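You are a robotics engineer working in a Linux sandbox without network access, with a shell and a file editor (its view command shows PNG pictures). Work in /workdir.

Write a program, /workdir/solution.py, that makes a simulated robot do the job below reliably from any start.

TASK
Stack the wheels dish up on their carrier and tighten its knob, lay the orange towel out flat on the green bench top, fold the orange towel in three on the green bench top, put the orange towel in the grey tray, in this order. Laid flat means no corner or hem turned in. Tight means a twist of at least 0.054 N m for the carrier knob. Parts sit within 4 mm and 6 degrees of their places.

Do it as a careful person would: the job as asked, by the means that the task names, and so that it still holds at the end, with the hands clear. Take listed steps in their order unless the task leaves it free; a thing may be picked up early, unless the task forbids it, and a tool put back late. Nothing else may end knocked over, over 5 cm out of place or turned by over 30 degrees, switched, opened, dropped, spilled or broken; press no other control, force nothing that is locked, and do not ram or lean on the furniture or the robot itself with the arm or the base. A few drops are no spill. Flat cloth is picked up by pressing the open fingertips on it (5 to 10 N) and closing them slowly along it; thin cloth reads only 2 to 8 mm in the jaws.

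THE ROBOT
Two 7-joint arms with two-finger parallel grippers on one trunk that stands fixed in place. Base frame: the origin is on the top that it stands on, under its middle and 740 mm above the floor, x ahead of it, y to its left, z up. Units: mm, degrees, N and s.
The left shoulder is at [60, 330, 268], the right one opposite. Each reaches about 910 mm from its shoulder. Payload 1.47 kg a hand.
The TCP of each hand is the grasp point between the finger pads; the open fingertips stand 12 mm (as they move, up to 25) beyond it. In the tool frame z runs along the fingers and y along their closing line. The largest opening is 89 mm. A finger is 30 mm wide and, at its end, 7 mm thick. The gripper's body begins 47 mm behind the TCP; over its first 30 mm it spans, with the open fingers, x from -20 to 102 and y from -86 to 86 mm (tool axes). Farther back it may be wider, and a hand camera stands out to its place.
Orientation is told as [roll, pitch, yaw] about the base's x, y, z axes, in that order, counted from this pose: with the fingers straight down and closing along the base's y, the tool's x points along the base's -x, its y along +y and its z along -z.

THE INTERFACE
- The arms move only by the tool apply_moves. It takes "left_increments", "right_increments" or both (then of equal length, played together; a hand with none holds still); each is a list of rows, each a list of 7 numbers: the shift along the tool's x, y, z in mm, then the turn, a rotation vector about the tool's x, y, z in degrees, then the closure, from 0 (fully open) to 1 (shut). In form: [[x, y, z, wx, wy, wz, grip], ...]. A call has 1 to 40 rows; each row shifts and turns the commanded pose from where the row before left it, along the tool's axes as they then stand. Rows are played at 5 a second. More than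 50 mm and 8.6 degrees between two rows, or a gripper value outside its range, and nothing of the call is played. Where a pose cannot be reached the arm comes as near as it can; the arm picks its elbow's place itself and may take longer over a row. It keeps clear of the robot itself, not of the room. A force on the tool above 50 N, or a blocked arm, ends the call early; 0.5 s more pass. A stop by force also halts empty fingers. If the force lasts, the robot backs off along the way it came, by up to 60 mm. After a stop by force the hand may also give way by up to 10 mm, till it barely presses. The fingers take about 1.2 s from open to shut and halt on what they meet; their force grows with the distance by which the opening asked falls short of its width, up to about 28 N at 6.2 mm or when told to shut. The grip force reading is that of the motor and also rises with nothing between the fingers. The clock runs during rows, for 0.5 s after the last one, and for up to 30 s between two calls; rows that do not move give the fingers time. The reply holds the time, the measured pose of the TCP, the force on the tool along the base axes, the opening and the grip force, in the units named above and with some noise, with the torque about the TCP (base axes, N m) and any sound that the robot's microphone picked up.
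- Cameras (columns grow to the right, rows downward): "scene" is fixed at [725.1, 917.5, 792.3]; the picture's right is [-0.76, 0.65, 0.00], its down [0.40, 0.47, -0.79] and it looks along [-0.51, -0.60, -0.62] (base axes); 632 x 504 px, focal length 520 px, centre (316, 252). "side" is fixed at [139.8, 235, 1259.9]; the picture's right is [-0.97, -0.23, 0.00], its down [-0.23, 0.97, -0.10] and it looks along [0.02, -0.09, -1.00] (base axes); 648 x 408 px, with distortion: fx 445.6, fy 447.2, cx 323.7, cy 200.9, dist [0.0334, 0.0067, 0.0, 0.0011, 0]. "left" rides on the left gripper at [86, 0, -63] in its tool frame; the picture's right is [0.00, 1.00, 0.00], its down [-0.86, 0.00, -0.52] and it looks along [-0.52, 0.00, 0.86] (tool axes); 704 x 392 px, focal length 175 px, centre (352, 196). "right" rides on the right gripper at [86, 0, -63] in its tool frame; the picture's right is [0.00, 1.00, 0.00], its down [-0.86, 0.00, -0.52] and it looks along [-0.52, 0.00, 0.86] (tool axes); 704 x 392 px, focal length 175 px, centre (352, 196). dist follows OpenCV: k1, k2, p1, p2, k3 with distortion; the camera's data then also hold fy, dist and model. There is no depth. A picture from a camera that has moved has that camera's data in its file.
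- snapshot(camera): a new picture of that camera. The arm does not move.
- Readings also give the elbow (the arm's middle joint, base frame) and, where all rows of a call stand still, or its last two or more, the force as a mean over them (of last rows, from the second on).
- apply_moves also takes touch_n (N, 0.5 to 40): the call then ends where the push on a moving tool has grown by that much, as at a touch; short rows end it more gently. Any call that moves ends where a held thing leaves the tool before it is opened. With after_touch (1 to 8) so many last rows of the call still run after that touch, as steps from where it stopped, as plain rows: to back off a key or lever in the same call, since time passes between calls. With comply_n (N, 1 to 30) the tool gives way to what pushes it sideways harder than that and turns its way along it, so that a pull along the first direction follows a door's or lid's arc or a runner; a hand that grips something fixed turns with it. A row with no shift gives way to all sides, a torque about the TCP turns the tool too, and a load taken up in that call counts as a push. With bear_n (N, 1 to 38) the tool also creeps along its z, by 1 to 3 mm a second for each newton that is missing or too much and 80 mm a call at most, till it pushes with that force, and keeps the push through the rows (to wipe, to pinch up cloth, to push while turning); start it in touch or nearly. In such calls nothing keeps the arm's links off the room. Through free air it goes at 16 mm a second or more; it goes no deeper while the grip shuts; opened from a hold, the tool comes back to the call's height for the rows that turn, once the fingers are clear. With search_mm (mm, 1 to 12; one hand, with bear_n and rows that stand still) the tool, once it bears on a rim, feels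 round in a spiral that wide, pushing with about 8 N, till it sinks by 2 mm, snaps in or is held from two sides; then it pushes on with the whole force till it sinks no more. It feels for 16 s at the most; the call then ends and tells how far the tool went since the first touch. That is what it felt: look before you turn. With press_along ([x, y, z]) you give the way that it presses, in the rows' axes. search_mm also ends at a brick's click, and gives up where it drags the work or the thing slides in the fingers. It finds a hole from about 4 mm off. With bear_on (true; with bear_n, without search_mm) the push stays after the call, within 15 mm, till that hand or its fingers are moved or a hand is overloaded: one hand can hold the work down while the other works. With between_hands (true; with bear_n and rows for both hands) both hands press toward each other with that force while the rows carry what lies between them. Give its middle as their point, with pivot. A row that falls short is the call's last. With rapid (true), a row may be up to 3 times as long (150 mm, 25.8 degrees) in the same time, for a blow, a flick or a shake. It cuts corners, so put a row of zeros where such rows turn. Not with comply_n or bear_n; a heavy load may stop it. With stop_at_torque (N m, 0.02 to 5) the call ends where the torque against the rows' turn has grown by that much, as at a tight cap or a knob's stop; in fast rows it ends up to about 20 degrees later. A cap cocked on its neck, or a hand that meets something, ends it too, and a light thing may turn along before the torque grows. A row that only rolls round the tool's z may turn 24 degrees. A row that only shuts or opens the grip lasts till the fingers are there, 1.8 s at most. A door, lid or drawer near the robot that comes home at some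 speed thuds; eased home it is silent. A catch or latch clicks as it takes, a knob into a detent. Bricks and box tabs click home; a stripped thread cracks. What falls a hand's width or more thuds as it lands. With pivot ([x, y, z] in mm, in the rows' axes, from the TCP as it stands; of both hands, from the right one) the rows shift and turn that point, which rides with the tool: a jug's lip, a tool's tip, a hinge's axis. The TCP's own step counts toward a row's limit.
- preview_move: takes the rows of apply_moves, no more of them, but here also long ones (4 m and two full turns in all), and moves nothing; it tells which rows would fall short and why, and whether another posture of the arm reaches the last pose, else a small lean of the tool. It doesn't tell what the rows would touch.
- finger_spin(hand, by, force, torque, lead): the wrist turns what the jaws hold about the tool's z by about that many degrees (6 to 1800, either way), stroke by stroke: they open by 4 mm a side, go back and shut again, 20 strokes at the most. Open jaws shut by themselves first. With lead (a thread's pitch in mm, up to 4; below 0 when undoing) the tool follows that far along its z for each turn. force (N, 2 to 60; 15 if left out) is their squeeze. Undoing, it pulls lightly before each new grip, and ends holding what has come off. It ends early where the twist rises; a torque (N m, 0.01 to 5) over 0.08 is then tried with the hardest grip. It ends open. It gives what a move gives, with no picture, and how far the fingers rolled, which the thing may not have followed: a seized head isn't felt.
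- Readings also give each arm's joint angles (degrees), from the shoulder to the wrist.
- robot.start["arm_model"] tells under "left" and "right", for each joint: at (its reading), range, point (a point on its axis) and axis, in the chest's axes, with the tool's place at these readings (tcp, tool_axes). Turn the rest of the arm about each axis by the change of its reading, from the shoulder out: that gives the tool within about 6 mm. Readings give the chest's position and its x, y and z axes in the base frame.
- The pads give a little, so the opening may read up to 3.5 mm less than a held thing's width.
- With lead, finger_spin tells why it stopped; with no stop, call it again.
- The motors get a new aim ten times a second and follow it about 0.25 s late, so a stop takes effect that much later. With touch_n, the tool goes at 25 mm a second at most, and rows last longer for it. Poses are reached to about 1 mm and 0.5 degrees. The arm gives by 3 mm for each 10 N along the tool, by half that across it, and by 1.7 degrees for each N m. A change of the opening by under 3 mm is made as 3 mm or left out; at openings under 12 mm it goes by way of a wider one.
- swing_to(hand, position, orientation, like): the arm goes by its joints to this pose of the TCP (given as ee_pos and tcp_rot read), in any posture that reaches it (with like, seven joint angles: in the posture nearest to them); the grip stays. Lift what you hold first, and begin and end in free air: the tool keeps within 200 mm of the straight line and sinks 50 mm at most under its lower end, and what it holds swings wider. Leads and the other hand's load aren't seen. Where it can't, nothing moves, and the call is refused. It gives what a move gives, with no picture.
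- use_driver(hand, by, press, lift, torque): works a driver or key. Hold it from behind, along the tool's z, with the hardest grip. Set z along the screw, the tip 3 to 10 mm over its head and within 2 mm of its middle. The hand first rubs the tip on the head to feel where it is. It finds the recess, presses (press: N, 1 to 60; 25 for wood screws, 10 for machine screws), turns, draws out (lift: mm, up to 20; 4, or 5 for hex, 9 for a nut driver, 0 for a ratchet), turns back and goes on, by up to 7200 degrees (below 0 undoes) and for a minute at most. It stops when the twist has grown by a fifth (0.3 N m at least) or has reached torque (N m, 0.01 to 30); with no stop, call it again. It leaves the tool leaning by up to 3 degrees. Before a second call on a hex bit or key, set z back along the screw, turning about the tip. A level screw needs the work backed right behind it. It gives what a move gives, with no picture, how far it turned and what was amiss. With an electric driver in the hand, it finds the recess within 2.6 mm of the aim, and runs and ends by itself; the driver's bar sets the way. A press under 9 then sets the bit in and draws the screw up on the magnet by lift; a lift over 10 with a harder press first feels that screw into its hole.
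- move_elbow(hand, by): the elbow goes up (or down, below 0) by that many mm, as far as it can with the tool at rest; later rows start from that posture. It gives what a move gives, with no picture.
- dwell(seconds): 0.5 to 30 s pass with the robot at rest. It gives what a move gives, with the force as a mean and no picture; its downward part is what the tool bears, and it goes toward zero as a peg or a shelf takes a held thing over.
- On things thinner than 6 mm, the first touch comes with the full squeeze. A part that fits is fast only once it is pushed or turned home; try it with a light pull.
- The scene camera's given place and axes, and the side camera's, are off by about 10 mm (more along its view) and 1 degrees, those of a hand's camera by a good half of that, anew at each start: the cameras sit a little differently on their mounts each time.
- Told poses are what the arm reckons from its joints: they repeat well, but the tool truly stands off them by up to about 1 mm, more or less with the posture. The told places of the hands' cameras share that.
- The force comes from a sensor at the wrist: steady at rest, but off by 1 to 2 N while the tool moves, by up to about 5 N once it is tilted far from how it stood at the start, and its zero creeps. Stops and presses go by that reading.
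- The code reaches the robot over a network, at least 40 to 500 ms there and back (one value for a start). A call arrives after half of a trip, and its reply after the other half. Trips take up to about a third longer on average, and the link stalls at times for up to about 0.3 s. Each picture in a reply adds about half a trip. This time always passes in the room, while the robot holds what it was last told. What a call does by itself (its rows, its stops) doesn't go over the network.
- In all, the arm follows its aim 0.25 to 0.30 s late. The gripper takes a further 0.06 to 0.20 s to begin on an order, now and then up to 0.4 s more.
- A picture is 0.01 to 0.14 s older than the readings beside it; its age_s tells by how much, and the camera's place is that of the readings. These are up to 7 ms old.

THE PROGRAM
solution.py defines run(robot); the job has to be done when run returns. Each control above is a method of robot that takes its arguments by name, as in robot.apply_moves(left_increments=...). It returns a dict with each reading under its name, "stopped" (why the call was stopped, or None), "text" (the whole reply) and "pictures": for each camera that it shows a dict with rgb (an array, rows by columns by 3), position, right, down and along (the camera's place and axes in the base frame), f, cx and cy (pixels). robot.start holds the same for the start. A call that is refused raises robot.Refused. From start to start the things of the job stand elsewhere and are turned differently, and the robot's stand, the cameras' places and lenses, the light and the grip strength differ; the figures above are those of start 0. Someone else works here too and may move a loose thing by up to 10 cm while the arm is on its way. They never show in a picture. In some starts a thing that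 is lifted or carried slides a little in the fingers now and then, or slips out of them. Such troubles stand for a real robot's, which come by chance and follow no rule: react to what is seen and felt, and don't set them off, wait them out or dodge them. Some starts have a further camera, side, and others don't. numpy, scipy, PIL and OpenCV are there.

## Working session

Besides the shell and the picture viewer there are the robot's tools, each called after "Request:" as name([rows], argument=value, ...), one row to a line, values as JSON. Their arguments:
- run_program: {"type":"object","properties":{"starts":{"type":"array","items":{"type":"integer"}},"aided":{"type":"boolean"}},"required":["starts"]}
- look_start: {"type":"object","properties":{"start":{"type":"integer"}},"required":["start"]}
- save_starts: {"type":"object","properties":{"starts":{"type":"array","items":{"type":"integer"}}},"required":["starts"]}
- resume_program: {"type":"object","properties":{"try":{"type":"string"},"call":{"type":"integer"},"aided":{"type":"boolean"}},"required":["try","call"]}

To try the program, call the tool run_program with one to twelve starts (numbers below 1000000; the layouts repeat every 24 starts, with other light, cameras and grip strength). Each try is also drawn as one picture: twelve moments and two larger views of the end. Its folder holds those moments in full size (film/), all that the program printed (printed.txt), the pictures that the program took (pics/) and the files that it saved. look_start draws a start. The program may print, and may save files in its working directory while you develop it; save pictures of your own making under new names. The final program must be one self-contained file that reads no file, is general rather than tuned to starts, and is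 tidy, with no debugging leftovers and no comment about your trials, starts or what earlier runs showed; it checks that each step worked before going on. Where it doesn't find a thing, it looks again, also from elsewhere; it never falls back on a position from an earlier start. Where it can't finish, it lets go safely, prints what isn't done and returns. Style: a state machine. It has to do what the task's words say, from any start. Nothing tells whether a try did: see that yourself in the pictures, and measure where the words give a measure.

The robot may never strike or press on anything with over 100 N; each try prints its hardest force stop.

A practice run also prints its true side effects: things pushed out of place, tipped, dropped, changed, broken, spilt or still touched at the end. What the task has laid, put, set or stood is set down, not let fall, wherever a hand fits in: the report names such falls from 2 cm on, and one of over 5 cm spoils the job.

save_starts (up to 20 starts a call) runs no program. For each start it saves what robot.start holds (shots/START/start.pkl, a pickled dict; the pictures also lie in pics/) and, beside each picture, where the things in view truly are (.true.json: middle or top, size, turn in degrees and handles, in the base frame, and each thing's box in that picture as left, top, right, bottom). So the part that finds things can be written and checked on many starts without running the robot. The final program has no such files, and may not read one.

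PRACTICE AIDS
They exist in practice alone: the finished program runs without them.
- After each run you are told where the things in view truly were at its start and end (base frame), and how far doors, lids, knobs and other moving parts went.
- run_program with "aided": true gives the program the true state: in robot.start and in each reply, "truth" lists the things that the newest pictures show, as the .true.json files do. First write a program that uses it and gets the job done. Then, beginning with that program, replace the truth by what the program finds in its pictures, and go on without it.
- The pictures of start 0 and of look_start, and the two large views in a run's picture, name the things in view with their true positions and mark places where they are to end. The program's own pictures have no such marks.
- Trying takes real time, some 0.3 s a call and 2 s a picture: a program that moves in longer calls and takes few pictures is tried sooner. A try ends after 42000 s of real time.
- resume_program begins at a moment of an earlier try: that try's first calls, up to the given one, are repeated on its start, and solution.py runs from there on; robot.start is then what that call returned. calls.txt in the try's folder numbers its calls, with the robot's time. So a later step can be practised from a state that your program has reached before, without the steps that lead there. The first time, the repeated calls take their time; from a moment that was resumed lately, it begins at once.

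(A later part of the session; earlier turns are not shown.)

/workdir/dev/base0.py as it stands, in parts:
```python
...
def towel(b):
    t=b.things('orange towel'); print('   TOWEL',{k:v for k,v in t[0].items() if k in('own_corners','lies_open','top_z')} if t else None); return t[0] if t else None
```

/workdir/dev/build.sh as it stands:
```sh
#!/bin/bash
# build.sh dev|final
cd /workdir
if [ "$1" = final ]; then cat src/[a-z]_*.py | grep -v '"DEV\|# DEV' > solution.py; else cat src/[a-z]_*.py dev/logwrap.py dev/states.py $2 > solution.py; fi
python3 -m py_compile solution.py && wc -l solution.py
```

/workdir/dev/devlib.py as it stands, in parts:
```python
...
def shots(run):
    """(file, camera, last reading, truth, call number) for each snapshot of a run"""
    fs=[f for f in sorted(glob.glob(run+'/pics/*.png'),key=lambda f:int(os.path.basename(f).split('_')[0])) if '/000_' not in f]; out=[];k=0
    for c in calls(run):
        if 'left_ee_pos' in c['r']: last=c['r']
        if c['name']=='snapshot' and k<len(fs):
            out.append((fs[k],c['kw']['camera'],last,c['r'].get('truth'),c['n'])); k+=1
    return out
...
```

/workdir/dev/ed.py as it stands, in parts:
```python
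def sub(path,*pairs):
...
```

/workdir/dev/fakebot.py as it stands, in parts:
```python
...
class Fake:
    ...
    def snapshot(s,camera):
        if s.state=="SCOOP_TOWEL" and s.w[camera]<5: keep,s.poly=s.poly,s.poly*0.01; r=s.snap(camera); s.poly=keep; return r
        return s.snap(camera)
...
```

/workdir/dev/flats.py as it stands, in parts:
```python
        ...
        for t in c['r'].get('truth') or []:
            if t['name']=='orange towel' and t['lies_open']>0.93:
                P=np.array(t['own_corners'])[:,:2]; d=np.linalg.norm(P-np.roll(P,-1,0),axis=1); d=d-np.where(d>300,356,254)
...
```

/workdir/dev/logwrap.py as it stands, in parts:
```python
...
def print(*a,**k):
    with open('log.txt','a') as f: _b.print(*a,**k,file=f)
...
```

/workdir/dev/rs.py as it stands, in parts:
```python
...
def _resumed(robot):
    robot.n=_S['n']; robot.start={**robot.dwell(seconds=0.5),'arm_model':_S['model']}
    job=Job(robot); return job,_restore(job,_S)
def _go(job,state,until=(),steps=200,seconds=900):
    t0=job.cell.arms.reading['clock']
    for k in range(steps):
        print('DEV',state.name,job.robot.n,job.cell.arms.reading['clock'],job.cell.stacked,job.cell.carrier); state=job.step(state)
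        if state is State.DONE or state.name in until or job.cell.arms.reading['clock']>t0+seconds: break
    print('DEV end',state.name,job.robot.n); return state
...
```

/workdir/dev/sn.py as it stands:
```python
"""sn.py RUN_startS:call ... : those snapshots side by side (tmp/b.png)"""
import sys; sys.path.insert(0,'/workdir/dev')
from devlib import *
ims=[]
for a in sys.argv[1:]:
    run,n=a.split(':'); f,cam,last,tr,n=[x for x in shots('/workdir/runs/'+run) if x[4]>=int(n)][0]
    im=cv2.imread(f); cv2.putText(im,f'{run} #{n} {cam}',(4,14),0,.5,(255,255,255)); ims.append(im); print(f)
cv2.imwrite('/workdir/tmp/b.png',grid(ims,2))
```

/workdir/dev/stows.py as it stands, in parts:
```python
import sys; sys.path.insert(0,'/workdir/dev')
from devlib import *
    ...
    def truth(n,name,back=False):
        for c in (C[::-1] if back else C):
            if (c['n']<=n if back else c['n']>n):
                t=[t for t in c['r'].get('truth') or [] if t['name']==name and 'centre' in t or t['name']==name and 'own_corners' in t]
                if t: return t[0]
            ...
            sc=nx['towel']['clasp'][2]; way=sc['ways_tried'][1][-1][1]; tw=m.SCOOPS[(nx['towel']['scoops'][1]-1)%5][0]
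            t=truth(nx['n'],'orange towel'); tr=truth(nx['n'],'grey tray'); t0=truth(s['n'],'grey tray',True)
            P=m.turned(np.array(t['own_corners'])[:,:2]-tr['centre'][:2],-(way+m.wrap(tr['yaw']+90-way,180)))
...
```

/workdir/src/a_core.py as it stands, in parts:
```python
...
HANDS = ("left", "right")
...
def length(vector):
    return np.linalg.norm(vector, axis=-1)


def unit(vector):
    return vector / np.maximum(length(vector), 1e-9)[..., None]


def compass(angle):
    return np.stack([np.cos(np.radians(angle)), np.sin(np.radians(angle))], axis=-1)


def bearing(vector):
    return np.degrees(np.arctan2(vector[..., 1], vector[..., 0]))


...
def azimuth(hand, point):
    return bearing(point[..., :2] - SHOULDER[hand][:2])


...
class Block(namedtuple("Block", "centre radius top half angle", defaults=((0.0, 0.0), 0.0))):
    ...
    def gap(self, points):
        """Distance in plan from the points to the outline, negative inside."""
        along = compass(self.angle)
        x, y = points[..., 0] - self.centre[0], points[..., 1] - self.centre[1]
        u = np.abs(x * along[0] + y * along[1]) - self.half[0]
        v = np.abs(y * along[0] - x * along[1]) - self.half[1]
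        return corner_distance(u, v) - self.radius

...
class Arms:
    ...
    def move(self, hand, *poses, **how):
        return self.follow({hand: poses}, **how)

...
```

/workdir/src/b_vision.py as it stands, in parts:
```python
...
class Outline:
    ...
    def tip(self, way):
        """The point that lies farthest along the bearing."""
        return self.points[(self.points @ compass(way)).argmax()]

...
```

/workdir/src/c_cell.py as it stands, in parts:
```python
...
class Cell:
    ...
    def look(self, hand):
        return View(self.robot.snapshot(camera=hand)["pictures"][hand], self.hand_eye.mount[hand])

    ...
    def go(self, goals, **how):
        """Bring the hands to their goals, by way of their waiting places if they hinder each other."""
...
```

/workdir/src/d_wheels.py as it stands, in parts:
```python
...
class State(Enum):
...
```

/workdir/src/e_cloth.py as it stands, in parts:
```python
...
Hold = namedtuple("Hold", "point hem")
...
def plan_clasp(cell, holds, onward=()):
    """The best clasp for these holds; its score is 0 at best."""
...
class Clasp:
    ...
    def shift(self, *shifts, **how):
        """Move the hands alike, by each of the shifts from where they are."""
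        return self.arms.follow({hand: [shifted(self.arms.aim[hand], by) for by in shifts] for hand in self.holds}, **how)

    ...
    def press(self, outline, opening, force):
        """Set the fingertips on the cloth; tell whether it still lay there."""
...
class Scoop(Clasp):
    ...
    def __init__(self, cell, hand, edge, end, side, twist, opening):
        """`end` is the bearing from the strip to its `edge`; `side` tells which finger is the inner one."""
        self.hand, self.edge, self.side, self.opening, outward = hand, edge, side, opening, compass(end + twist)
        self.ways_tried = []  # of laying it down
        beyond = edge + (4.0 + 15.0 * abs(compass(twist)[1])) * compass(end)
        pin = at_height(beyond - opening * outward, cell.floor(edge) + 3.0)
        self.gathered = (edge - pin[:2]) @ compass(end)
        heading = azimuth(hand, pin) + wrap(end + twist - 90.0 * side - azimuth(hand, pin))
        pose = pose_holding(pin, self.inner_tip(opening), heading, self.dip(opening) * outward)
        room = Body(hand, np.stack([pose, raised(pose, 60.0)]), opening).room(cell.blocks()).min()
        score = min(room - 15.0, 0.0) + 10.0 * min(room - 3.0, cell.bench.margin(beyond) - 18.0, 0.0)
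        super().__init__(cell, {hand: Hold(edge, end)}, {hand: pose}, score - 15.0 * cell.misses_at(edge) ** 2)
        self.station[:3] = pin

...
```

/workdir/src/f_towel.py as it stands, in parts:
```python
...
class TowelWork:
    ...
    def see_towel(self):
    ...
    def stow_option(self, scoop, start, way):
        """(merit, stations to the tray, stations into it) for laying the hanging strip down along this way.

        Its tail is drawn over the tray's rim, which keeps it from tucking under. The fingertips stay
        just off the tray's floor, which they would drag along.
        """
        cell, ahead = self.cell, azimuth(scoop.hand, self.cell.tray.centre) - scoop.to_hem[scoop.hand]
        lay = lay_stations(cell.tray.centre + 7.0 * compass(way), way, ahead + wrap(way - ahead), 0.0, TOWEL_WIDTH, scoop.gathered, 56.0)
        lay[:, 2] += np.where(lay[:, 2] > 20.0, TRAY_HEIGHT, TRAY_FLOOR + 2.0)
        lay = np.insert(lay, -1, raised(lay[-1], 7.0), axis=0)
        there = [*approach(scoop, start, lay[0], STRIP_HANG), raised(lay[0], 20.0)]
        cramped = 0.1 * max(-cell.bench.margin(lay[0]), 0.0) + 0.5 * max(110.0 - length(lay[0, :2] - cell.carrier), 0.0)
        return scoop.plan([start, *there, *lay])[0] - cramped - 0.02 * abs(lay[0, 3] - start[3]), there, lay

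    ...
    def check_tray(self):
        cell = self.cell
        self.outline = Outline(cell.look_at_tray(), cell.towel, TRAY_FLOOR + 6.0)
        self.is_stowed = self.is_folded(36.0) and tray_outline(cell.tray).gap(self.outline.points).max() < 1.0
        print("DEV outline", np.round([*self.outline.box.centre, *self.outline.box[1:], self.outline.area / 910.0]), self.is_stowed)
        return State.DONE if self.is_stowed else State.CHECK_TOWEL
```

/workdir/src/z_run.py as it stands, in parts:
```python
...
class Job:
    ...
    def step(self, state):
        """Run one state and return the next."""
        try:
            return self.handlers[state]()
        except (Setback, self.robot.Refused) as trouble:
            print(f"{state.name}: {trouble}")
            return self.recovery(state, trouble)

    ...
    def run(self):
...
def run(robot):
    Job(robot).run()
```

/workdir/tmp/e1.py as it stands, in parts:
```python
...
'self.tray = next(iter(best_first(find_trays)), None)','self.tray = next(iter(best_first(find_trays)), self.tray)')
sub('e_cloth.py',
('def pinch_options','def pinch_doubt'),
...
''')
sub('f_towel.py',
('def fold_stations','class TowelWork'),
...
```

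View /workdir/tmp/b.png

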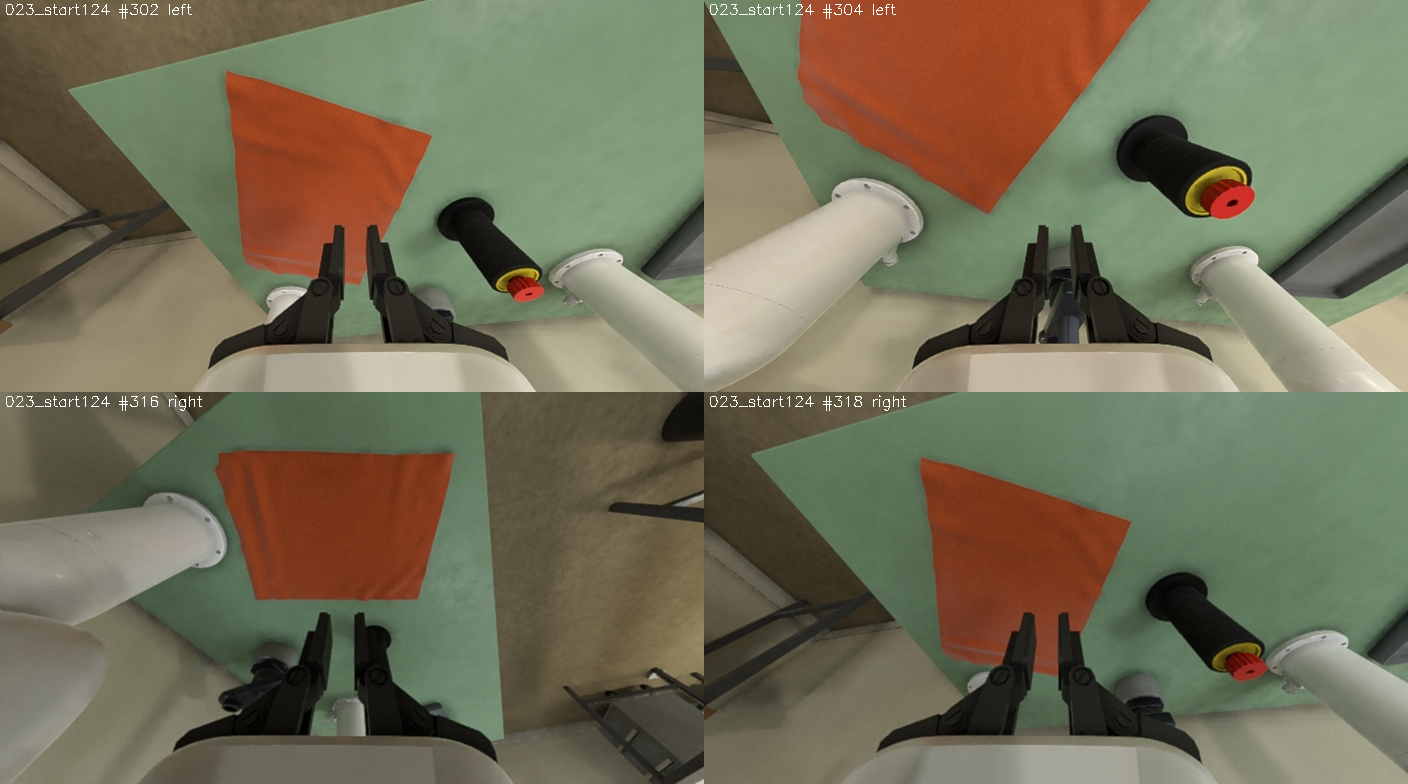

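```bash
cd /workdir; python3 - <<'E'
import sys; sys.path.insert(0,'/workdir/dev')
from ed import sub
sub('e_cloth.py','''        self.ways_tried = []  # of laying it down
''','''        self.skew = 0.42 * twist  # a twisted scoop ends off the strip's middle, which then hangs and lands askew
        self.ways_tried = []  # of laying it down
''')
sub('f_towel.py','''        cell, ahead = self.cell, azimuth(scoop.hand, self.cell.tray.centre) - scoop.to_hem[scoop.hand]
''','''        cell, way = self.cell, way - scoop.skew
        ahead = azimuth(scoop.hand, cell.tray.centre) - scoop.to_hem[scoop.hand]
''','gap(self.outline.points).max() < 1.0','gap(self.outline.points).max() < 6.0')
from devlib import *
for f,cam,last,tr,n in shots('/workdir/runs/023_start124'):
    t=[t for t in tr or [] if t['name']=='orange towel']
    if n>240 and t: print(n,np.array(t[0]['own_corners'])[:2,:2].ravel(),t[0]['lies_open'],end=' | ')
E
sed -n 1,241p src/c_cell.py
```

```text
248 [ 58. 168. 194. 357.] 0.92 | 250 [ 58. 168. 194. 357.] 0.92 | 252 [ 58. 168. 194. 357.] 0.92 | 258 [ 58. 168. 194. 357.] 0.92 | 261 [ 58. 168. 194. 357.] 0.92 | 267 [ 91. 156. 211. 356.] 0.98 | 269 [ 91. 156. 211. 356.] 0.98 | 272 [ 91. 156. 211. 356.] 0.98 | 277 [ 91. 156. 211. 356.] 0.98 | 288 [ 78. 162. 199. 366.] 0.99 | 290 [ 78. 162. 199. 366.] 0.99 | 292 [ 78. 162. 199. 366.] 0.99 | 295 [ 78. 162. 199. 366.] 0.99 | 300 [ 92. 159. 211. 362.] 0.99 | 302 [ 92. 159. 211. 362.] 0.99 | 304 [ 92. 159. 211. 362.] 0.99 | 307 [ 92. 159. 211. 362.] 0.99 | 316 [ 69. 169. 191. 375.] 0.99 | 318 [ 69. 169. 191. 375.] 0.99 | 325 [ 69. 169. 191. 375.] 0.99 | 330 [ 69. 169. 191. 375.] 0.99 | 341 [ 90. 139. 241. 324.] 0.95 | 344 [ 90. 139. 241. 324.] 0.95 | 346 [ 90. 139. 241. 324.] 0.95 | 351 [ 90. 139. 241. 324.] 0.95 | 361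 [ 70. 154. 225. 339.] 1.0 | 363 [ 70. 154. 225. 339.] 1.0 | 365 [ 70. 154. 225. 339.] 1.0 | 368 [ 70. 154. 225. 339.] 1.0 | 374 [ 86. 149. 242. 330.] 1.0 | 376 [ 86. 149. 242. 330.] 1.0 | 380 [ 86. 149. 242. 330.] 1.0 | 385 [ 86. 149. 242. 330.] 1.0 | 398 [ 65. 162. 227. 343.] 1.0 | 400 [ 65. 162. 227. 343.] 1.0 | 403 [ 65. 162. 227. 343.] 1.0 | 406 [ 65. 162. 227. 343.] 1.0 | 414 [ 86. 152. 248. 330.] 1.0 | 416 [ 86. 152. 248. 330.] 1.0 | 419 [ 86. 152. 248. 330.] 1.0 | 

# ------------------------------------------------------------------------- what is on the bench

HEADINGS = np.arange(-150.0, 151.0, 7.5)  # counted from the direction in which the arm points
MID_BENCH = np.array([340.0, 0.0])
SLOPES_IN_VIEW = (-0.92, 0.26)  # of a hand camera's rays, toward its side
PARKED, ASIDE = 46.0, 70.0  # how far an arm turns outward to wait, and to make way for the other


def upright_over(hand, point, z, roll=0.0):
    return np.array([point[0], point[1], z, azimuth(hand, point) + roll, 0.0, 0.0])


def parked(hand):
    return upright_over(hand, SHOULDER[hand][:2] + 430.0 * compass(PARKED * SIDE[hand]), 240.0)


def aside(hand):
    return upright_over(hand, SHOULDER[hand][:2] + 465.0 * compass(ASIDE * SIDE[hand]), 240.0)


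class Cell:
    """What is known of the things on the bench, and the means to look at them again."""

    def __init__(self, robot):
        self.robot, self.arms, self.hand_eye = robot, Arms(robot), HandEye()
        self.bench = self.carrier = self.knob = self.tray = self.towel = None
        self.wheels, self.missed_pinches, self.stacked, self.surveys = [], [], 0, 0

    def look(self, hand):
        return View(self.robot.snapshot(camera=hand)["pictures"][hand], self.hand_eye.mount[hand])

    def blocks(self, but=None):
        """The rigid things as obstacles, but for the one at the given place."""
        blocks = [Block(wheel, WHEEL_RADIUS, WHEEL_HEIGHT) for wheel in self.wheels]
        if self.knob is not None:
            blocks.append(Block(self.knob, KNOB_RADIUS, KNOB_HEIGHT))
        if self.carrier is not None:
            blocks += [Block(self.carrier, FOOT_RADIUS, FOOT_HEIGHT),
                       Block(self.carrier, WHEEL_RADIUS, hub_level(self.stacked)),
                       Block(self.carrier, KNOB_RADIUS, STACK_TOP + KNOB_HEIGHT)]
        if self.tray is not None:
            blocks += tray_walls(self.tray)
        return [block for block in blocks if but is None or length(block.centre - but) > 1.0]

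    def clearance(self, points):
        """How far the points lie from the bench's edge and from all that stands on it."""
        blocks = self.blocks() + TRUNK + PEDESTALS + ([] if self.tray is None else [tray_outline(self.tray)])
        return np.minimum.reduce([block.gap(points) for block in blocks] + [self.bench.margin(points)])

    def floor(self, point):
        return TRAY_FLOOR if self.tray is not None and tray_outline(self.tray).gap(point) < 0.0 else 0.0

    def misses_at(self, point):
        return sum(length(point - miss) < 12.0 for miss in self.missed_pinches)

    def is_waiting(self, hand):
        return min(length(self.arms.aim[hand] - pose) for pose in (parked(hand), aside(hand))) < 10.0

    def go(self, goals, **how):
        """Bring the hands to their goals, by way of their waiting places if they hinder each other."""
        self.unwind(goals)
        try:
            self.go_straight(goals, **how)
        except NoWay:
            self.park(load=how.get("load", 0.0))
            self.go_straight(goals, **how)

    def go_straight(self, goals, **how):
        """A hand without a goal goes to wait at the side, and goes first if the other comes near its shoulder."""
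        idle = {hand: parked(hand) for hand in HANDS if hand not in goals and not self.is_waiting(hand)}
        for hand, goal in goals.items():
            if OTHER[hand] not in goals and length(goal[:2] - SHOULDER[OTHER[hand]][:2]) < 300.0:
                self.arms.travel(idle, self.blocks(), **how)
                self.make_way(hand, goal[None])
                idle = {}
        self.arms.travel({**idle, **goals}, self.blocks(), **how)

    def park(self, **how):
        self.arms.travel({hand: parked(hand) for hand in HANDS if not self.is_waiting(hand)}, self.blocks(), **how)

    def unwind(self, hands):
        """Bring back to its plain posture an arm that has wound up about its upper link."""
        arms = self.arms
        wound = [hand for hand in hands if abs(arms.joints(hand)[2]) > (45.0 if self.is_waiting(hand) else WOUND_UP)]
        if wound and not any(map(arms.holds, HANDS)):
            self.park()
            for hand in wound:
                print("DEV unwind", hand, round(arms.joints(hand)[2]))
                arms.swing(hand, parked(hand), -PARKED)

    def make_way(self, hand, poses):
        """Turn the housing on the waiting arm's shoulder away if this hand comes close to it at these poses."""
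        arms, waiting = self.arms, OTHER[hand]
        margins = np.minimum(Body(hand, poses, arms.width(hand)).gap_to(arms.body(waiting)) - 35.0,
                             length(poses[:, :2] - SHOULDER[waiting][:2]) - 250.0)
        toward = SIDE[waiting] * azimuth(waiting, poses[margins.argmin()])
        first_joint = -90.0 - toward + (95.0 if toward > -30.0 else -95.0)
        if margins.min() < 0.0 and self.is_waiting(waiting) and abs(arms.joints(waiting)[0] - first_joint) > 25.0:
            print("DEV make way", waiting, round(first_joint))
            arms.swing(waiting, aside(waiting), first_joint)

    def free_hands(self):
        """Set down whatever the hands hold, open them and draw them up clear of the things."""
        arms = self.arms
        arms.rest(1.0)
        lowered = {hand: [raised(arms.aim[hand], min(30.0 - arms.aim[hand][2], 0.0))] for hand in HANDS if arms.holds(hand)}
        if lowered:
            arms.follow(lowered, step=5.0, touch_n=5.0)
        for hand in HANDS:
            aim = arms.aim[hand]
            arms.move(hand, aim, raised(aim, np.clip(175.0 - aim[2], 0.0, 70.0)),
                      opening=min(arms.width(hand) + 24.0, OPEN), step=20.0)

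    def look_down_on(self, points, z, ahead=0.0, hands=HANDS):
        """Get the points into one picture, with their middle about `ahead` of the TCP on the camera's side."""
        middle, options = np.mean(points, axis=0), []
        for hand in hands:
            poses = np.array([upright_over(hand, within_reach(hand, middle + shift, 300.0, 640.0), z, roll)
                              for shift in level_grid((-120, -120), (161, 121), 40.0, 0.0).reshape(-1, 3)[:, :2] for roll in HEADINGS])
            side, present = compass(poses[:, 3]), self.arms.aim[hand]
            slopes = (((points - poses[:, None, :2]) * side[:, None]).sum(-1) - CAMERA[0]) / (z - CAMERA[2])
            score = (np.minimum(Body(hand, poses, self.arms.width(hand)).room(self.blocks()), 20.0)
                     - 80.0 * np.abs(slopes - np.clip(slopes, *SLOPES_IN_VIEW)).max(1)
                     - 0.06 * length(poses[:, :2] + ahead * side - middle)
                     - 0.02 * np.abs(poses[:, 3] - present[3]) - 0.003 * length(poses[:, :2] - present[:2])
                     - 10.0 * (length(poses[:, :2] - SHOULDER[OTHER[hand]][:2]) < 250.0))
            options.append((score.max(), hand, poses[score.argmax()]))
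        _, hand, pose = max(options, key=lambda option: option[0])
        self.go({hand: pose})
        return self.look(hand)

    def survey(self):
        """Look over the whole bench, each time from other places."""
        ahead, roll = [(365.0, 0.0), (330.0, 90.0), (430.0, -45.0)][self.surveys % 3]
        self.surveys += 1
        pictures = []
        for middle in (165.0, -165.0):
            self.go({hand: np.array([ahead, middle + 285.0 * SIDE[hand], 320.0, roll * SIDE[hand], 0.0, 0.0])
                     for hand in HANDS}, opening=OPEN)
            pictures += [(hand, self.look(hand).picture) for hand in HANDS]
        self.take_stock(pictures)
        for hand in reversed(HANDS):
            if self.wheels and not self.hand_eye.is_known(hand):
                self.calibrate(hand)
                self.take_stock(pictures)

    def take_stock(self, pictures):
        views = [View(picture, self.hand_eye.mount[hand]) for hand, picture in pictures]
        self.bench = Bench(views)

        def best_first(finder):
            found = [(fit, view) for view in views for fit in finder(view, self.bench)]
            found.sort(key=lambda pair: length(pair[0].centre - pair[1].position[:2]) - 400.0 * pair[0].share)
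            return [fit for fit, _ in found]

        self.carrier = next((fit.centre for fit in best_first(find_carriers)), None)
        self.knob = next((fit.centre for fit in best_first(find_knobs)), None)
        self.towel = next((fit.centre for fit in best_first(find_towels)), None)
        self.tray = next(iter(best_first(find_trays)), self.tray)
        self.wheels = []
        for fit in best_first(self.loose_hubs):
            if all(length(fit.centre - wheel) > 45.0 for wheel in self.wheels):
                self.wheels.append(fit.centre)

    def loose_hubs(self, view, bench):
        fits = find_hubs(view, bench)
        if self.carrier is None or not self.stacked:
            return fits
        top = view.on_plane(view.project(at_height(self.carrier, hub_level(self.stacked))), HUB_HEIGHT)
        return [fit for fit in fits if length(fit.centre - top) > 35.0]

    def calibrate(self, hand):
        wheel = min(self.wheels, key=lambda wheel: length(wheel - (380.0, 130.0 * SIDE[hand])))
        over = within_reach(hand, np.maximum(wheel, (290.0, -np.inf)), 330.0, 620.0)
        for z, roll in ((250.0, 0.0), (165.0, 110.0), (165.0, 0.0), (165.0, -110.0)):
            self.go({hand: upright_over(hand, over, z, roll)})
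            view = self.look(hand)
            self.hand_eye.learn(hand, view, self.loose_hubs(view, self.bench))

    def see_wheel(self, hand, near):
        """Where the wheel that was last seen at `near` lies now, and by how many quarter turns it has toppled."""
        view = self.look(hand)
        self.hand_eye.learn(hand, view, self.loose_hubs(view, self.bench))
        view = View(view.picture, self.hand_eye.mount[hand])
        self.wheels = [wheel for wheel in self.wheels if length(wheel - near) > 1.0]
        fresh = [fit.centre for fit in self.loose_hubs(view, self.bench) if length(fit.centre - near) < 150.0
                 and all(length(fit.centre - wheel) > WHEEL_RADIUS for wheel in self.wheels)]
        if not fresh:
            raise Setback("the wheel is not where it was")
        self.wheels.append(min(fresh, key=lambda place: length(place - near)))
        return self.wheels[-1], wheel_topple(view, self.wheels[-1])

    def see_knob(self, hand, near):
        view = self.look(hand)
        self.knob = min((fit.centre for fit in find_knobs(view, self.bench)), key=lambda place: length(place - near), default=None)
        if self.knob is None:
            raise Setback("the knob is not where it was")
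        quarters = knob_topple(view, self.knob)
        if quarters == 2:
            self.knob = fit_knob(view, self.knob, -KNOB_NECK).centre
        return self.knob, quarters

    def forget(self, place):
        """Take the loose part at this place off the plan of the bench."""
        self.wheels = [wheel for wheel in self.wheels if length(wheel - place) > 1.0]
        if self.knob is not None and length(self.knob - place) < 1.0:
            self.knob = None

    def look_at_tray(self):
        """Look down on the tray and note where it stands now; returns the view."""
        if self.tray is None:
            raise Setback("the tray is not in view")
        view = self.look_down_on(oblong_corners(Oblong(*self.tray[:2], TRAY_LENGTH, TRAY_WIDTH), -40.0), 260.0)
        fits = find_trays(view, self.bench)
        if not fits:
            raise Setback("the tray is not where it was")
        self.tray = fits[0]
        return view

    def notice_moves(self, view):
        """Follow the tray and the carrier where the view shows them well away from where they stood."""
        for fit in find_trays(view, self.bench):
            if self.tray is None or view.is_above(fit.centre) and 12.0 < length(fit.centre - self.tray.centre) < 130.0:
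                print("DEV tray moved", self.tray, fit)
                self.tray = fit
        places = [fit.centre for fit in find_carriers(view, self.bench) if view.is_above(fit.centre)]
        nearest = min(places, key=lambda place: length(place - self.carrier), default=self.carrier)
        if 15.0 < length(nearest - self.carrier) < 130.0:
            print("DEV carrier moved", self.carrier, nearest)
            self.carrier = nearest

    def see_carrier(self, view):
        """Note where the carrier stands now; tell whether it is in the view."""
        fits = [fit_foot(view, self.carrier)]
        if not is_foot(view, fits[0], 0.45):
            fits = find_carriers(view, self.bench)
        if fits:
            self.carrier = min(fits, key=lambda fit: length(fit.centre - self.carrier)).centre
        return bool(fits)
```

```bash
cd /workdir; cat dev/logwrap.py dev/states.py; nproc; free -g | head -2
```

```text
import os as _os, json as _json, time as _time, builtins as _b
_t0=_time.time()
def print(*a,**k):
    with open('log.txt','a') as f: _b.print(*a,**k,file=f)
class _Logged:
    def __init__(s,r): s._r=r; s.start=r.start; s.Refused=r.Refused; s.truth=r.start.get('truth'); s.n=0; s._w('start',{},r.start)
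    def _w(s,name,kw,r):
        if r.get('truth'): s.truth=r['truth']
        with open('calls.json','a') as f: f.write(_json.dumps(dict(n=s.n,name=name,kw=kw,wall=round(_time.time()-_t0,1),r={k:v for k,v in r.items() if k!='pictures'}),default=lambda o:o.tolist())+'\n')
    def __getattr__(s,name):
        fn=getattr(s._r,name)
        def call(**kw):
            s.n+=1; r=fn(**kw); s._w(name,kw,r); return r
        return call
_run=run
def run(robot):
    try: _run(_Logged(robot))
    except Exception:
        import traceback; print(traceback.format_exc()); raise

import pickle as _pk, enum as _enum
def _dump(o,seen):
    if isinstance(o,_enum.Enum): return ('E',type(o).__name__,o.name)
    if isinstance(o,tuple) and type(o).__name__=='Part': return ('G',o.name.upper())
    if isinstance(o,tuple): return ('T',type(o).__name__,[_dump(v,seen) for v in o])
    if isinstance(o,list): return ('L',[_dump(v,seen) for v in o])
    if isinstance(o,dict): return ('D',type(o).__name__,[(_dump(k,seen),_dump(v,seen)) for k,v in o.items()])
    if type(o).__name__ in ('Cell','Arms') and seen: return ('R',type(o).__name__)
    if type(o).__name__ in ('HandEye','Bench','Outline','Clasp','Scoop'): return ('O',type(o).__name__,_fields(o))
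    if isinstance(o,np.ndarray): return ('A',o.tolist())
    if isinstance(o,np.generic): return ('V',o.item())
    return ('V',o)
def _fields(o): return {k:_dump(v,True) for k,v in vars(o).items() if k not in('robot','reading','linkage')}
def _save_state(job,state,n,path='states.pkl'):
    with open(path,'ab') as f: _pk.dump(dict(n=n,state=state.name,cell=_fields(job.cell),arms=_fields(job.cell.arms),carrier=_fields(job.carrier),towel=_fields(job.towel)),f)
def _load(d,job):
    k=d[0]; G=globals()
    if k=='E': return G[d[1]][d[2]]
    if k=='G': return G[d[1]]
    if k=='T': v=[_load(x,job) for x in d[2]]; return tuple(v) if d[1]=='tuple' else G[d[1]](*v)
    if k=='L': return [_load(x,job) for x in d[1]]
    if k=='D': v={_load(a,job):_load(b,job) for a,b in d[2]}; return Counter(v) if d[1]=='Counter' else v
    if k=='R': return job.cell if d[1]=='Cell' else job.cell.arms
    if k=='O': o=G[d[1]].__new__(G[d[1]]); _fill(o,d[2],job); return o
    if k=='A': return np.array(d[1])
    return d[1]
def _fill(o,fields,job):
    for k,v in fields.items(): setattr(o,k,_load(v,job))
def _restore(job,s):
    for o,k in((job.cell,'cell'),(job.cell.arms,'arms'),(job.carrier,'carrier'),(job.towel,'towel')): _fill(o,s[k],job)
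    return State[s['state']]
_step=Job.step
def _saving_step(self,state):
    _save_state(self,state,self.robot.n); return _step(self,state)
Job.step=_saving_step
2
               total        used        free      shared  buff/cache   available
Mem:               3           0           3           0           0           3
```

```bash
cd /workdir; cat > tmp/x13.py <<'E'
def _T(robot,label=''):
    t=[t for t in robot.snapshot(camera='left').get('truth') or [] if t['name']=='orange towel'] or [t for t in robot.snapshot(camera='scene').get('truth') or [] if t['name']=='orange towel']
    C=np.array(t[0]['own_corners'])[:,:2]; print('X',label,robot.n,np.round(C[1]-(C[0]+C[2]-C[3])),t[0]['own_corners'][1],t[0]['top_z'],t[0]['lies_open']); return C
def _poke(job,inset,run,force,opening,turn=0.0):
    cell,tw=job.cell,job.towel; tw.see_towel(); C=_T(job.robot,'before')
    out=bearing(unit(C[2]-C[3])+unit(C[0]-C[3])); near=tw.outline.points[length(tw.outline.points-C[1])<40]; d=near@compass(out); tip=near[d>d.max()-2.5].mean(0)
    point=tip-inset*compass(out); way=out+180+turn
    clasp=max((plan_clasp(cell,{hand:Hold(point,way+90)}) for hand in HANDS),key=lambda c:c.score); print('X',tip.round(),clasp.score,clasp.poses)
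    print('X',clasp.press(tw.outline,opening,force)); clasp.shift(run*compass(way),step=4.0); clasp.shift((0.,0.),(0.,0.,70.),step=20.); cell.look(next(iter(clasp.holds))); _T(job.robot,'poked')
def _run(robot):
    if robot.start['clock']<5: return Job(robot).run()
    job,state=_resumed(robot)
    _poke(job,7.0,30.0,4.5,0.0)
    _go(job,State.CHECK_TOWEL,steps=2); job.towel.see_towel(); _T(robot,'dragged')
E
sed -i '/^TIME_LIMIT = 900.0  # DEV/s/900.0/1500.0/' src/z_run.py; python3 dev/rs.py 023_start124 372 tmp/x13.py
```

```text
2430 solution.py
CHECK_TOWEL
```

Request:
resume_program(try="023_start124", call=372, aided=true)

```text
start 124: the program crashed; ended at 871 s after 28 calls; force stops 1, the hardest at 50 N; side effects: tyre towel is still touched; picture: runs/028_start124/film.png
truly, at the start (base frame, mm): wheel carrier middle [255.0, -54.0, 64.0], turned 163.0 degrees; dish wheel middle [375.0, -88.0, 13.0], turned 176.0 degrees; dish wheel middle [414.0, 238.0, 13.0], turned 67.0 degrees; dish wheel middle [114.0, -20.0, 13.0], turned 115.0 degrees; dish wheel middle [382.0, 45.0, 13.0], turned 124.0 degrees; carrier knob middle [497.0, 39.0, 9.0], turned 114.0 degrees; orange towel middle [309.0, -283.0, 18.0], its own corners [[263.0, -345.0, 1.0], [210.0, -261.0, 1.0], [409.0, -270.0, 1.0], [319.0, -315.0, 6.0]], 30% lying open; green bench top top [180.0, -220.0, 0.0], turned 90.0 degrees; grey tray top [194.0, -545.0, 4.0], turned 95.0 degrees; grey tray middle [194.0, -545.0, 13.0], turned 95.0 degrees
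truly, at the end (base frame, mm): wheel carrier middle [255.0, -52.0, 64.0], turned 145.0 degrees; dish wheel middle [255.0, -52.0, 27.0], turned 145.0 degrees; dish wheel middle [255.0, -52.0, 105.0], turned 47.0 degrees; dish wheel middle [255.0, -52.0, 53.0], turned 85.0 degrees; dish wheel middle [255.0, -53.0, 79.0], turned 89.0 degrees; carrier knob middle [255.0, -52.0, 126.0], turned -115.0 degrees; orange towel middle [476.0, -178.0, 134.0], its own corners [[477.0, -239.0, 6.0], [494.0, -185.0, 11.0], [423.0, -187.0, 122.0], [458.0, -146.0, 300.0]], 15% lying open; green bench top top [180.0, -220.0, 0.0], turned 90.0 degrees; grey tray top [194.0, -545.0, 4.0], turned 95.0 degrees
Traceback (most recent call last):
  File "solution.py", line 2364, in run
    try: _run(_Logged(robot))
         ~~~~^^^^^^^^^^^^^^^^
  File "solution.py", line 2430, in _run
    _go(job,State.CHECK_TOWEL,steps=2); job.towel.see_towel(); _T(robot,'dragged')
                                        ~~~~~~~~~~~~~~~~~~~^^
  File "solution.py", line 1968, in see_towel
    view = cell.look_down_on(oblong_corners(Oblong(cell.towel, long_way, *size), -30.0), z)
  File "solution.py", line 1073, in look_down_on
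    self.go({hand: pose})
    ~~~~~~~^^^^^^^^^^^^^^
  File "solution.py", line 1007, in go
    self.go_straight(goals, **how)
    ~~~~~~~~~~~~~~~~^^^^^^^^^^^^^^
  File "solution.py", line 1020, in go_straight
    self.arms.travel({**idle, **goals}, self.blocks(), **how)
    ~~~~~~~~~~~~~~~~^^^^^^^^^^^^^^^^^^^^^^^^^^^^^^^^^^^^^^^^^
  File "solution.py", line 489, in travel
    raise Setback(stopped)
<run_path>.Setback: stopped in row 5 (left hand): the held thing left the tool; the commanded pose is now the measured one
```

```bash
cd /workdir; ls runs | tail -1; grep "^X\|Trace\|Error" runs/$(ls runs | tail -1)/log.txt
```

```text
028_start124
X before 376 [  1. -25.] [242.0, 330.0, 1.0] 7.0 1.0
X [248. 340.] -4.0 {'right': array([249.2077401 , 333.27718579,  24.25863987,   8.2803125 ,
X True
X poked 385 [  1. -33.] [242.0, 322.0, 1.0] 10.0 0.99
Traceback (most recent call last):
```

```bash
cd /workdir; cat runs/028_start124/log.txt | cut -c1-200 | head -30; python3 dev/show.py 028_start124 376 385 r | cut -c1-220; python3 dev/sn.py 028_start124:375 028_start124:379 028_start124:384 028_start124:387
```

```text
DEV outline [306. 147. -36. 352. 260.  98.] True
X before 376 [  1. -25.] [242.0, 330.0, 1.0] 7.0 1.0
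X [248. 340.] -4.0 {'right': array([249.2077401 , 333.27718579,  24.25863987,   8.2803125 ,
         0.        ,   0.        ])}
DEV pinch [array([249., 333.,  24.,   8.,   0.,   0.])]
X True
X poked 385 [  1. -33.] [242.0, 322.0, 1.0] 10.0 0.99
DEV CHECK_TOWEL 385 838.6 4 [255.04530895 -51.68067108]
DEV outline [305. 146. -36. 346. 257.  94.] True
DEV hem 324 [-10.  -7.  -5.  -5. -22.]
DEV hem 504 [  1.  -7.  -5.   9. -81.]
DEV flat [330. 344.] 12.1
DEV LIFT_TOWEL 391 845.9 4 [255.04530895 -51.68067108]
DEV corners 1 [(np.float64(4.3), -4), (np.float64(1.2), -9), (np.float64(1.1), -9), (np.float64(1.0), -18), (np.float64(0.6), -10)]
DEV pinch [array([501., 143.,  24.,  53.,   0.,   0.]), array([364., -37.,  24.,  50.,   0.,   0.])]
DEV widths [2.8, 2.4]
DEV carry 0.0 [305. 146. 366.  53. 213.]
DEV end LAY_TOWEL 399
Traceback (most recent call last):
  File "solution.py", line 2364, in run
    try: _run(_Logged(robot))
         ~~~~^^^^^^^^^^^^^^^^
  File "solution.py", line 2430, in _run
    _go(job,State.CHECK_TOWEL,steps=2); job.towel.see_towel(); _T(robot,'dragged')
                                        ~~~~~~~~~~~~~~~~~~~^^
  File "solution.py", line 1968, in see_towel
    view = cell.look_down_on(oblong_corners(Oblong(cell.towel, long_way, *size), -30.0), z)
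  File "solution.py", line 1073, in look_down_on
    self.go({hand: pose})
    ~~~~~~~^^^^^^^^^^^^^^
376 snap camera=left  
377 t=826 apply_ left=10 rapid=True  
378 t=832 apply_ right=25 rapid=True |r [249.9 332.6 84.3] [0 0 -172] w0.0 F[0.9 0.2 -0.1] Tz0.0 g23  
379 snap camera=right  
380 t=834 apply_ right=9 |r [250.1 334.0 25.8] [-0 0 -172] w0.0 F[0.6 -0.3 1.9] Tz-0.01 g23  
381 t=835 apply_ right=1 |r [250.0 333.6 25.7] [-0 0 -172] w0.0 F[0.9 0.7 3.3] Tz-0.01 g22  
382 t=837 apply_ right=8 |r [253.9 304.1 25.8] [-0 0 -172] w0.0 F[0.9 0.8 3.5] Tz-0.02 g23  
383 t=839 apply_ right=5 |r [254.3 302.3 93.8] [-0 0 -172] w0.0 F[0.7 0.1 -0.2] Tz-0.02 g23  
384 snap camera=right  
385 snap camera=left  
/workdir/runs/028_start124/pics/427_left.png
/workdir/runs/028_start124/pics/432_right.png
/workdir/runs/028_start124/pics/437_right.png
/workdir/runs/028_start124/pics/440_right.png
```

View /workdir/tmp/b.png

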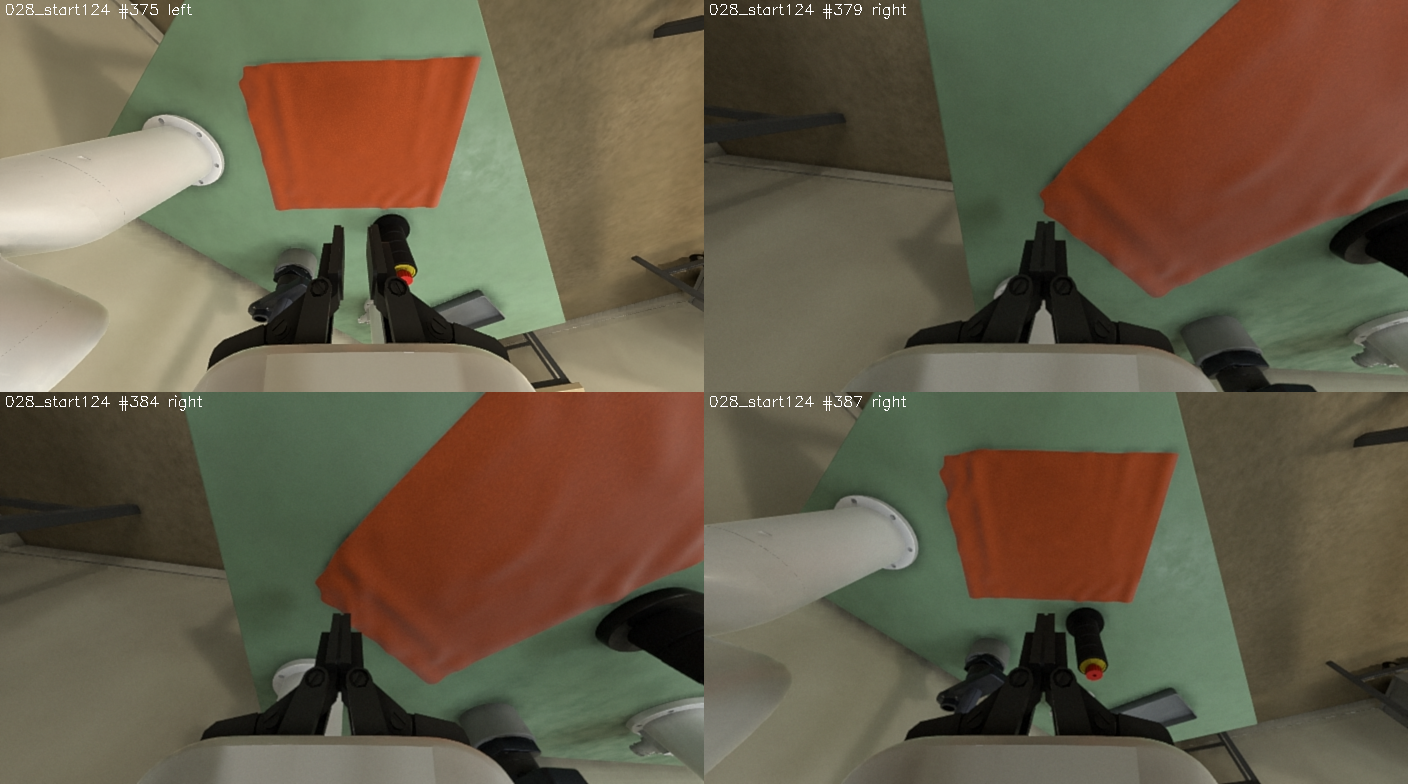

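```bash
cd /workdir; python3 - <<'E'
s=open('tmp/x13.py').read()
s=s[:s.index('def _run')]+'''
def _close(job):
    cell=job.cell; C=_T(job.robot,'close'); 
    for roll in (0.,-70.):
        h=azimuth('right',C[1])+roll-60; p=C[1]-62*compass(h); cell.go({'right':np.array([*p,60.,h,0,0])},opening=0.0); job.cell.arms.move('right',np.array([*p,32.,h,0,0]),step=10.); cell.look('right'); print('X pic',job.robot.n); job.cell.arms.move('right',np.array([*p,80.,h,0,0]))
def _run(robot):
    job,state=_resumed(robot)
    _close(job)
    _poke(job,5.0,45.0,11.0,0.0)
    _close(job)
    job.towel.see_towel(); job.towel.drags=0; job.towel.drag_way=324.; job.step(State.SMOOTH_TOWEL); job.towel.see_towel(); _T(robot,'dragged')
'''
open('tmp/x13.py','w').write(s)
E
python3 dev/rs.py 023_start124 372 tmp/x13.py
```

```text
2436 solution.py
CHECK_TOWEL
```

Request:
resume_program(try="023_start124", call=372, aided=true)

```text
start 124: the program ran to its end; ended at 899 s after 57 calls; force stops 0; side effects: none; picture: runs/029_start124/film.png
truly, at the start (base frame, mm): wheel carrier middle [255.0, -54.0, 64.0], turned 163.0 degrees; dish wheel middle [375.0, -88.0, 13.0], turned 176.0 degrees; dish wheel middle [414.0, 238.0, 13.0], turned 67.0 degrees; dish wheel middle [114.0, -20.0, 13.0], turned 115.0 degrees; dish wheel middle [382.0, 45.0, 13.0], turned 124.0 degrees; carrier knob middle [497.0, 39.0, 9.0], turned 114.0 degrees; orange towel middle [309.0, -283.0, 18.0], its own corners [[263.0, -345.0, 1.0], [210.0, -261.0, 1.0], [409.0, -270.0, 1.0], [319.0, -315.0, 6.0]], 30% lying open; green bench top top [180.0, -220.0, 0.0], turned 90.0 degrees; grey tray top [194.0, -545.0, 4.0], turned 95.0 degrees; grey tray middle [194.0, -545.0, 13.0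], turned 95.0 degrees
truly, at the end (base frame, mm): wheel carrier middle [255.0, -52.0, 64.0], turned 145.0 degrees; dish wheel middle [255.0, -52.0, 27.0], turned 145.0 degrees; dish wheel middle [255.0, -52.0, 105.0], turned 47.0 degrees; dish wheel middle [255.0, -52.0, 53.0], turned 85.0 degrees; dish wheel middle [255.0, -53.0, 79.0], turned 89.0 degrees; carrier knob middle [255.0, -52.0, 126.0], turned -115.0 degrees; orange towel middle [289.0, 151.0, 2.0], its own corners [[69.0, 159.0, 1.0], [231.0, 333.0, 1.0], [508.0, 143.0, 1.0], [348.0, -58.0, 1.0]], 100% lying open; green bench top top [180.0, -220.0, 0.0], turned 90.0 degrees; grey tray top [194.0, -545.0, 4.0], turned 95.0 degrees; grey tray middle [194.0, -545.0, 13.0], turned 95.0 degrees
```

```bash
cd /workdir; R=$(ls runs | tail -1); grep "^X\|Trace\|Error" runs/$R/log.txt; python3 dev/sn.py $(grep "X pic" runs/$R/log.txt | awk -v r=$R '{printf "%s:%s ", r, $3}')
```

```text
X close 374 [  1. -25.] [242.0, 330.0, 1.0] 7.0 1.0
X pic 379
X pic 385
X before 389 [  1. -25.] [242.0, 330.0, 1.0] 7.0 1.0
X [248. 337.] -4.0 {'right': array([248.89056871, 331.92709121,  24.25863987,   8.2803125 ,
X True
X poked 400 [  5. -39.] [247.0, 316.0, 1.0] 16.0 0.99
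X close 401 [  5. -39.] [247.0, 316.0, 1.0] 16.0 0.99
X pic 405
X pic 409
X dragged 429 [  2. -27.] [231.0, 333.0, 1.0] 10.0 1.0
/workdir/runs/029_start124/pics/432_right.png
/workdir/runs/029_start124/pics/438_right.png
/workdir/runs/029_start124/pics/458_right.png
/workdir/runs/029_start124/pics/463_right.png
```

View /workdir/tmp/b.png

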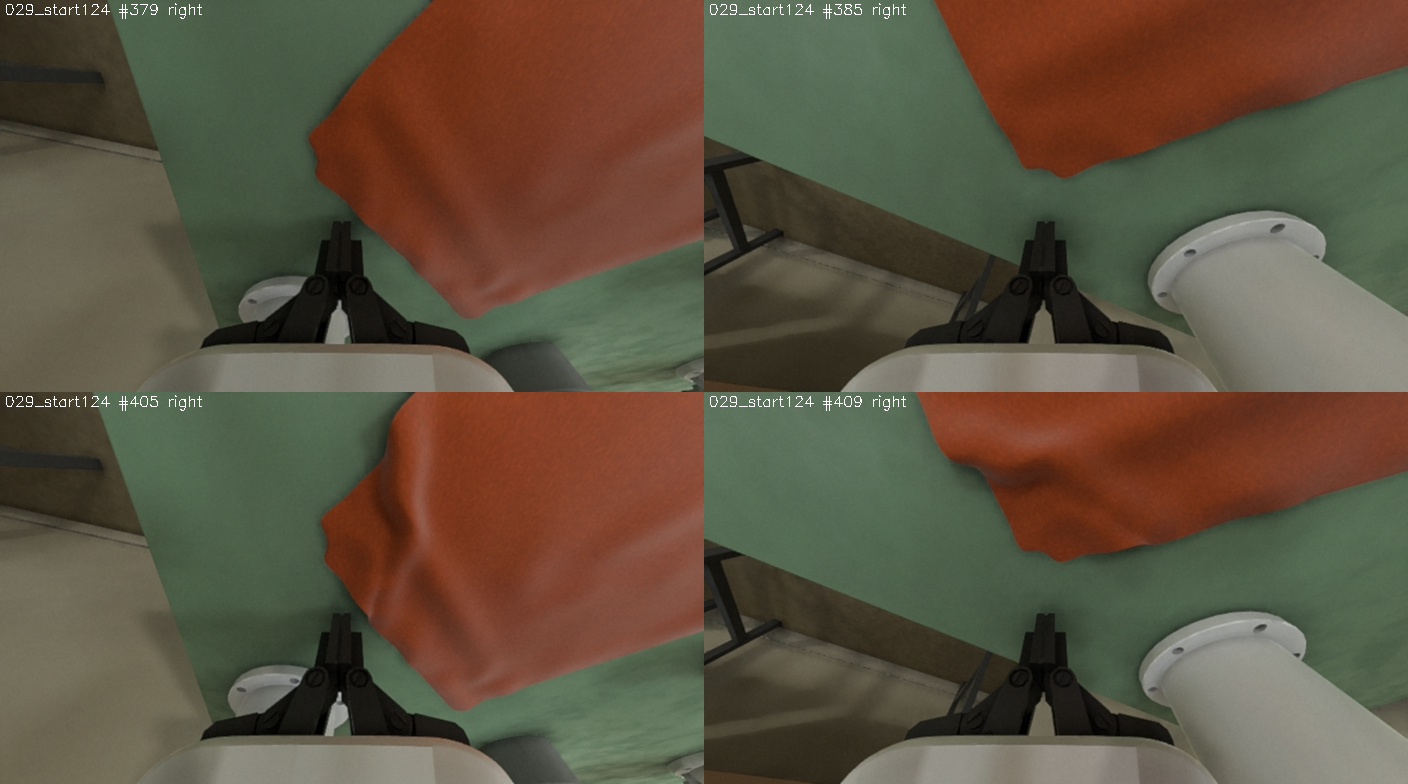

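```bash
cd /workdir; python3 - <<'E'
s=open('tmp/x13.py').read()
s=s[:s.index('def _run')].replace("print('X',label,robot.n,np.round(C[1]-(C[0]+C[2]-C[3]))","print('X',label,robot.n,np.round([length(C[1]-C[0]),length(C[1]-C[2]),length(C[3]-C[2]),length(C[3]-C[0])])")+'''
def _run(robot):
    job,state=_resumed(robot); tw=job.towel
    tw.see_towel(); tw.next_hem=compass(324.); job.step(State.LIFT_TOWEL); tw.lay_side*=-1; job.step(State.LAY_TOWEL)
    job.step(State.CHECK_TOWEL); _T(robot,'laid'); job.step(State.SMOOTH_TOWEL); job.step(State.CHECK_TOWEL); _T(robot,'dragged')
    _poke(job,16.0,26.0,3.5,0.0,180.)
    job.step(State.CHECK_TOWEL); _T(robot,'end')
'''
open('tmp/x13.py','w').write(s)
E
python3 dev/rs.py 023_start124 372 tmp/x13.py
```

```text
2437 solution.py
CHECK_TOWEL
```

Request:
resume_program(try="023_start124", call=372, aided=true)

```text
start 124: the program ran to its end; ended at 938 s after 60 calls; force stops 0; side effects: none; picture: runs/030_start124/film.png
truly, at the start (base frame, mm): wheel carrier middle [255.0, -54.0, 64.0], turned 163.0 degrees; dish wheel middle [375.0, -88.0, 13.0], turned 176.0 degrees; dish wheel middle [414.0, 238.0, 13.0], turned 67.0 degrees; dish wheel middle [114.0, -20.0, 13.0], turned 115.0 degrees; dish wheel middle [382.0, 45.0, 13.0], turned 124.0 degrees; carrier knob middle [497.0, 39.0, 9.0], turned 114.0 degrees; orange towel middle [309.0, -283.0, 18.0], its own corners [[263.0, -345.0, 1.0], [210.0, -261.0, 1.0], [409.0, -270.0, 1.0], [319.0, -315.0, 6.0]], 30% lying open; green bench top top [180.0, -220.0, 0.0], turned 90.0 degrees; grey tray top [194.0, -545.0, 4.0], turned 95.0 degrees; grey tray middle [194.0, -545.0, 13.0], turned 95.0 degrees
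truly, at the end (base frame, mm): wheel carrier middle [255.0, -52.0, 64.0], turned 145.0 degrees; dish wheel middle [255.0, -52.0, 27.0], turned 145.0 degrees; dish wheel middle [255.0, -52.0, 105.0], turned 47.0 degrees; dish wheel middle [255.0, -52.0, 53.0], turned 85.0 degrees; dish wheel middle [255.0, -53.0, 79.0], turned 89.0 degrees; carrier knob middle [255.0, -52.0, 126.0], turned -115.0 degrees; orange towel middle [331.0, 150.0, 2.0], its own corners [[404.0, -56.0, 6.0], [535.0, 154.0, 10.0], [275.0, 342.0, 15.0], [127.0, 135.0, 16.0]], 97% lying open; green bench top top [180.0, -220.0, 0.0], turned 90.0 degrees; grey tray top [194.0, -545.0, 4.0], turned 95.0 degrees
```

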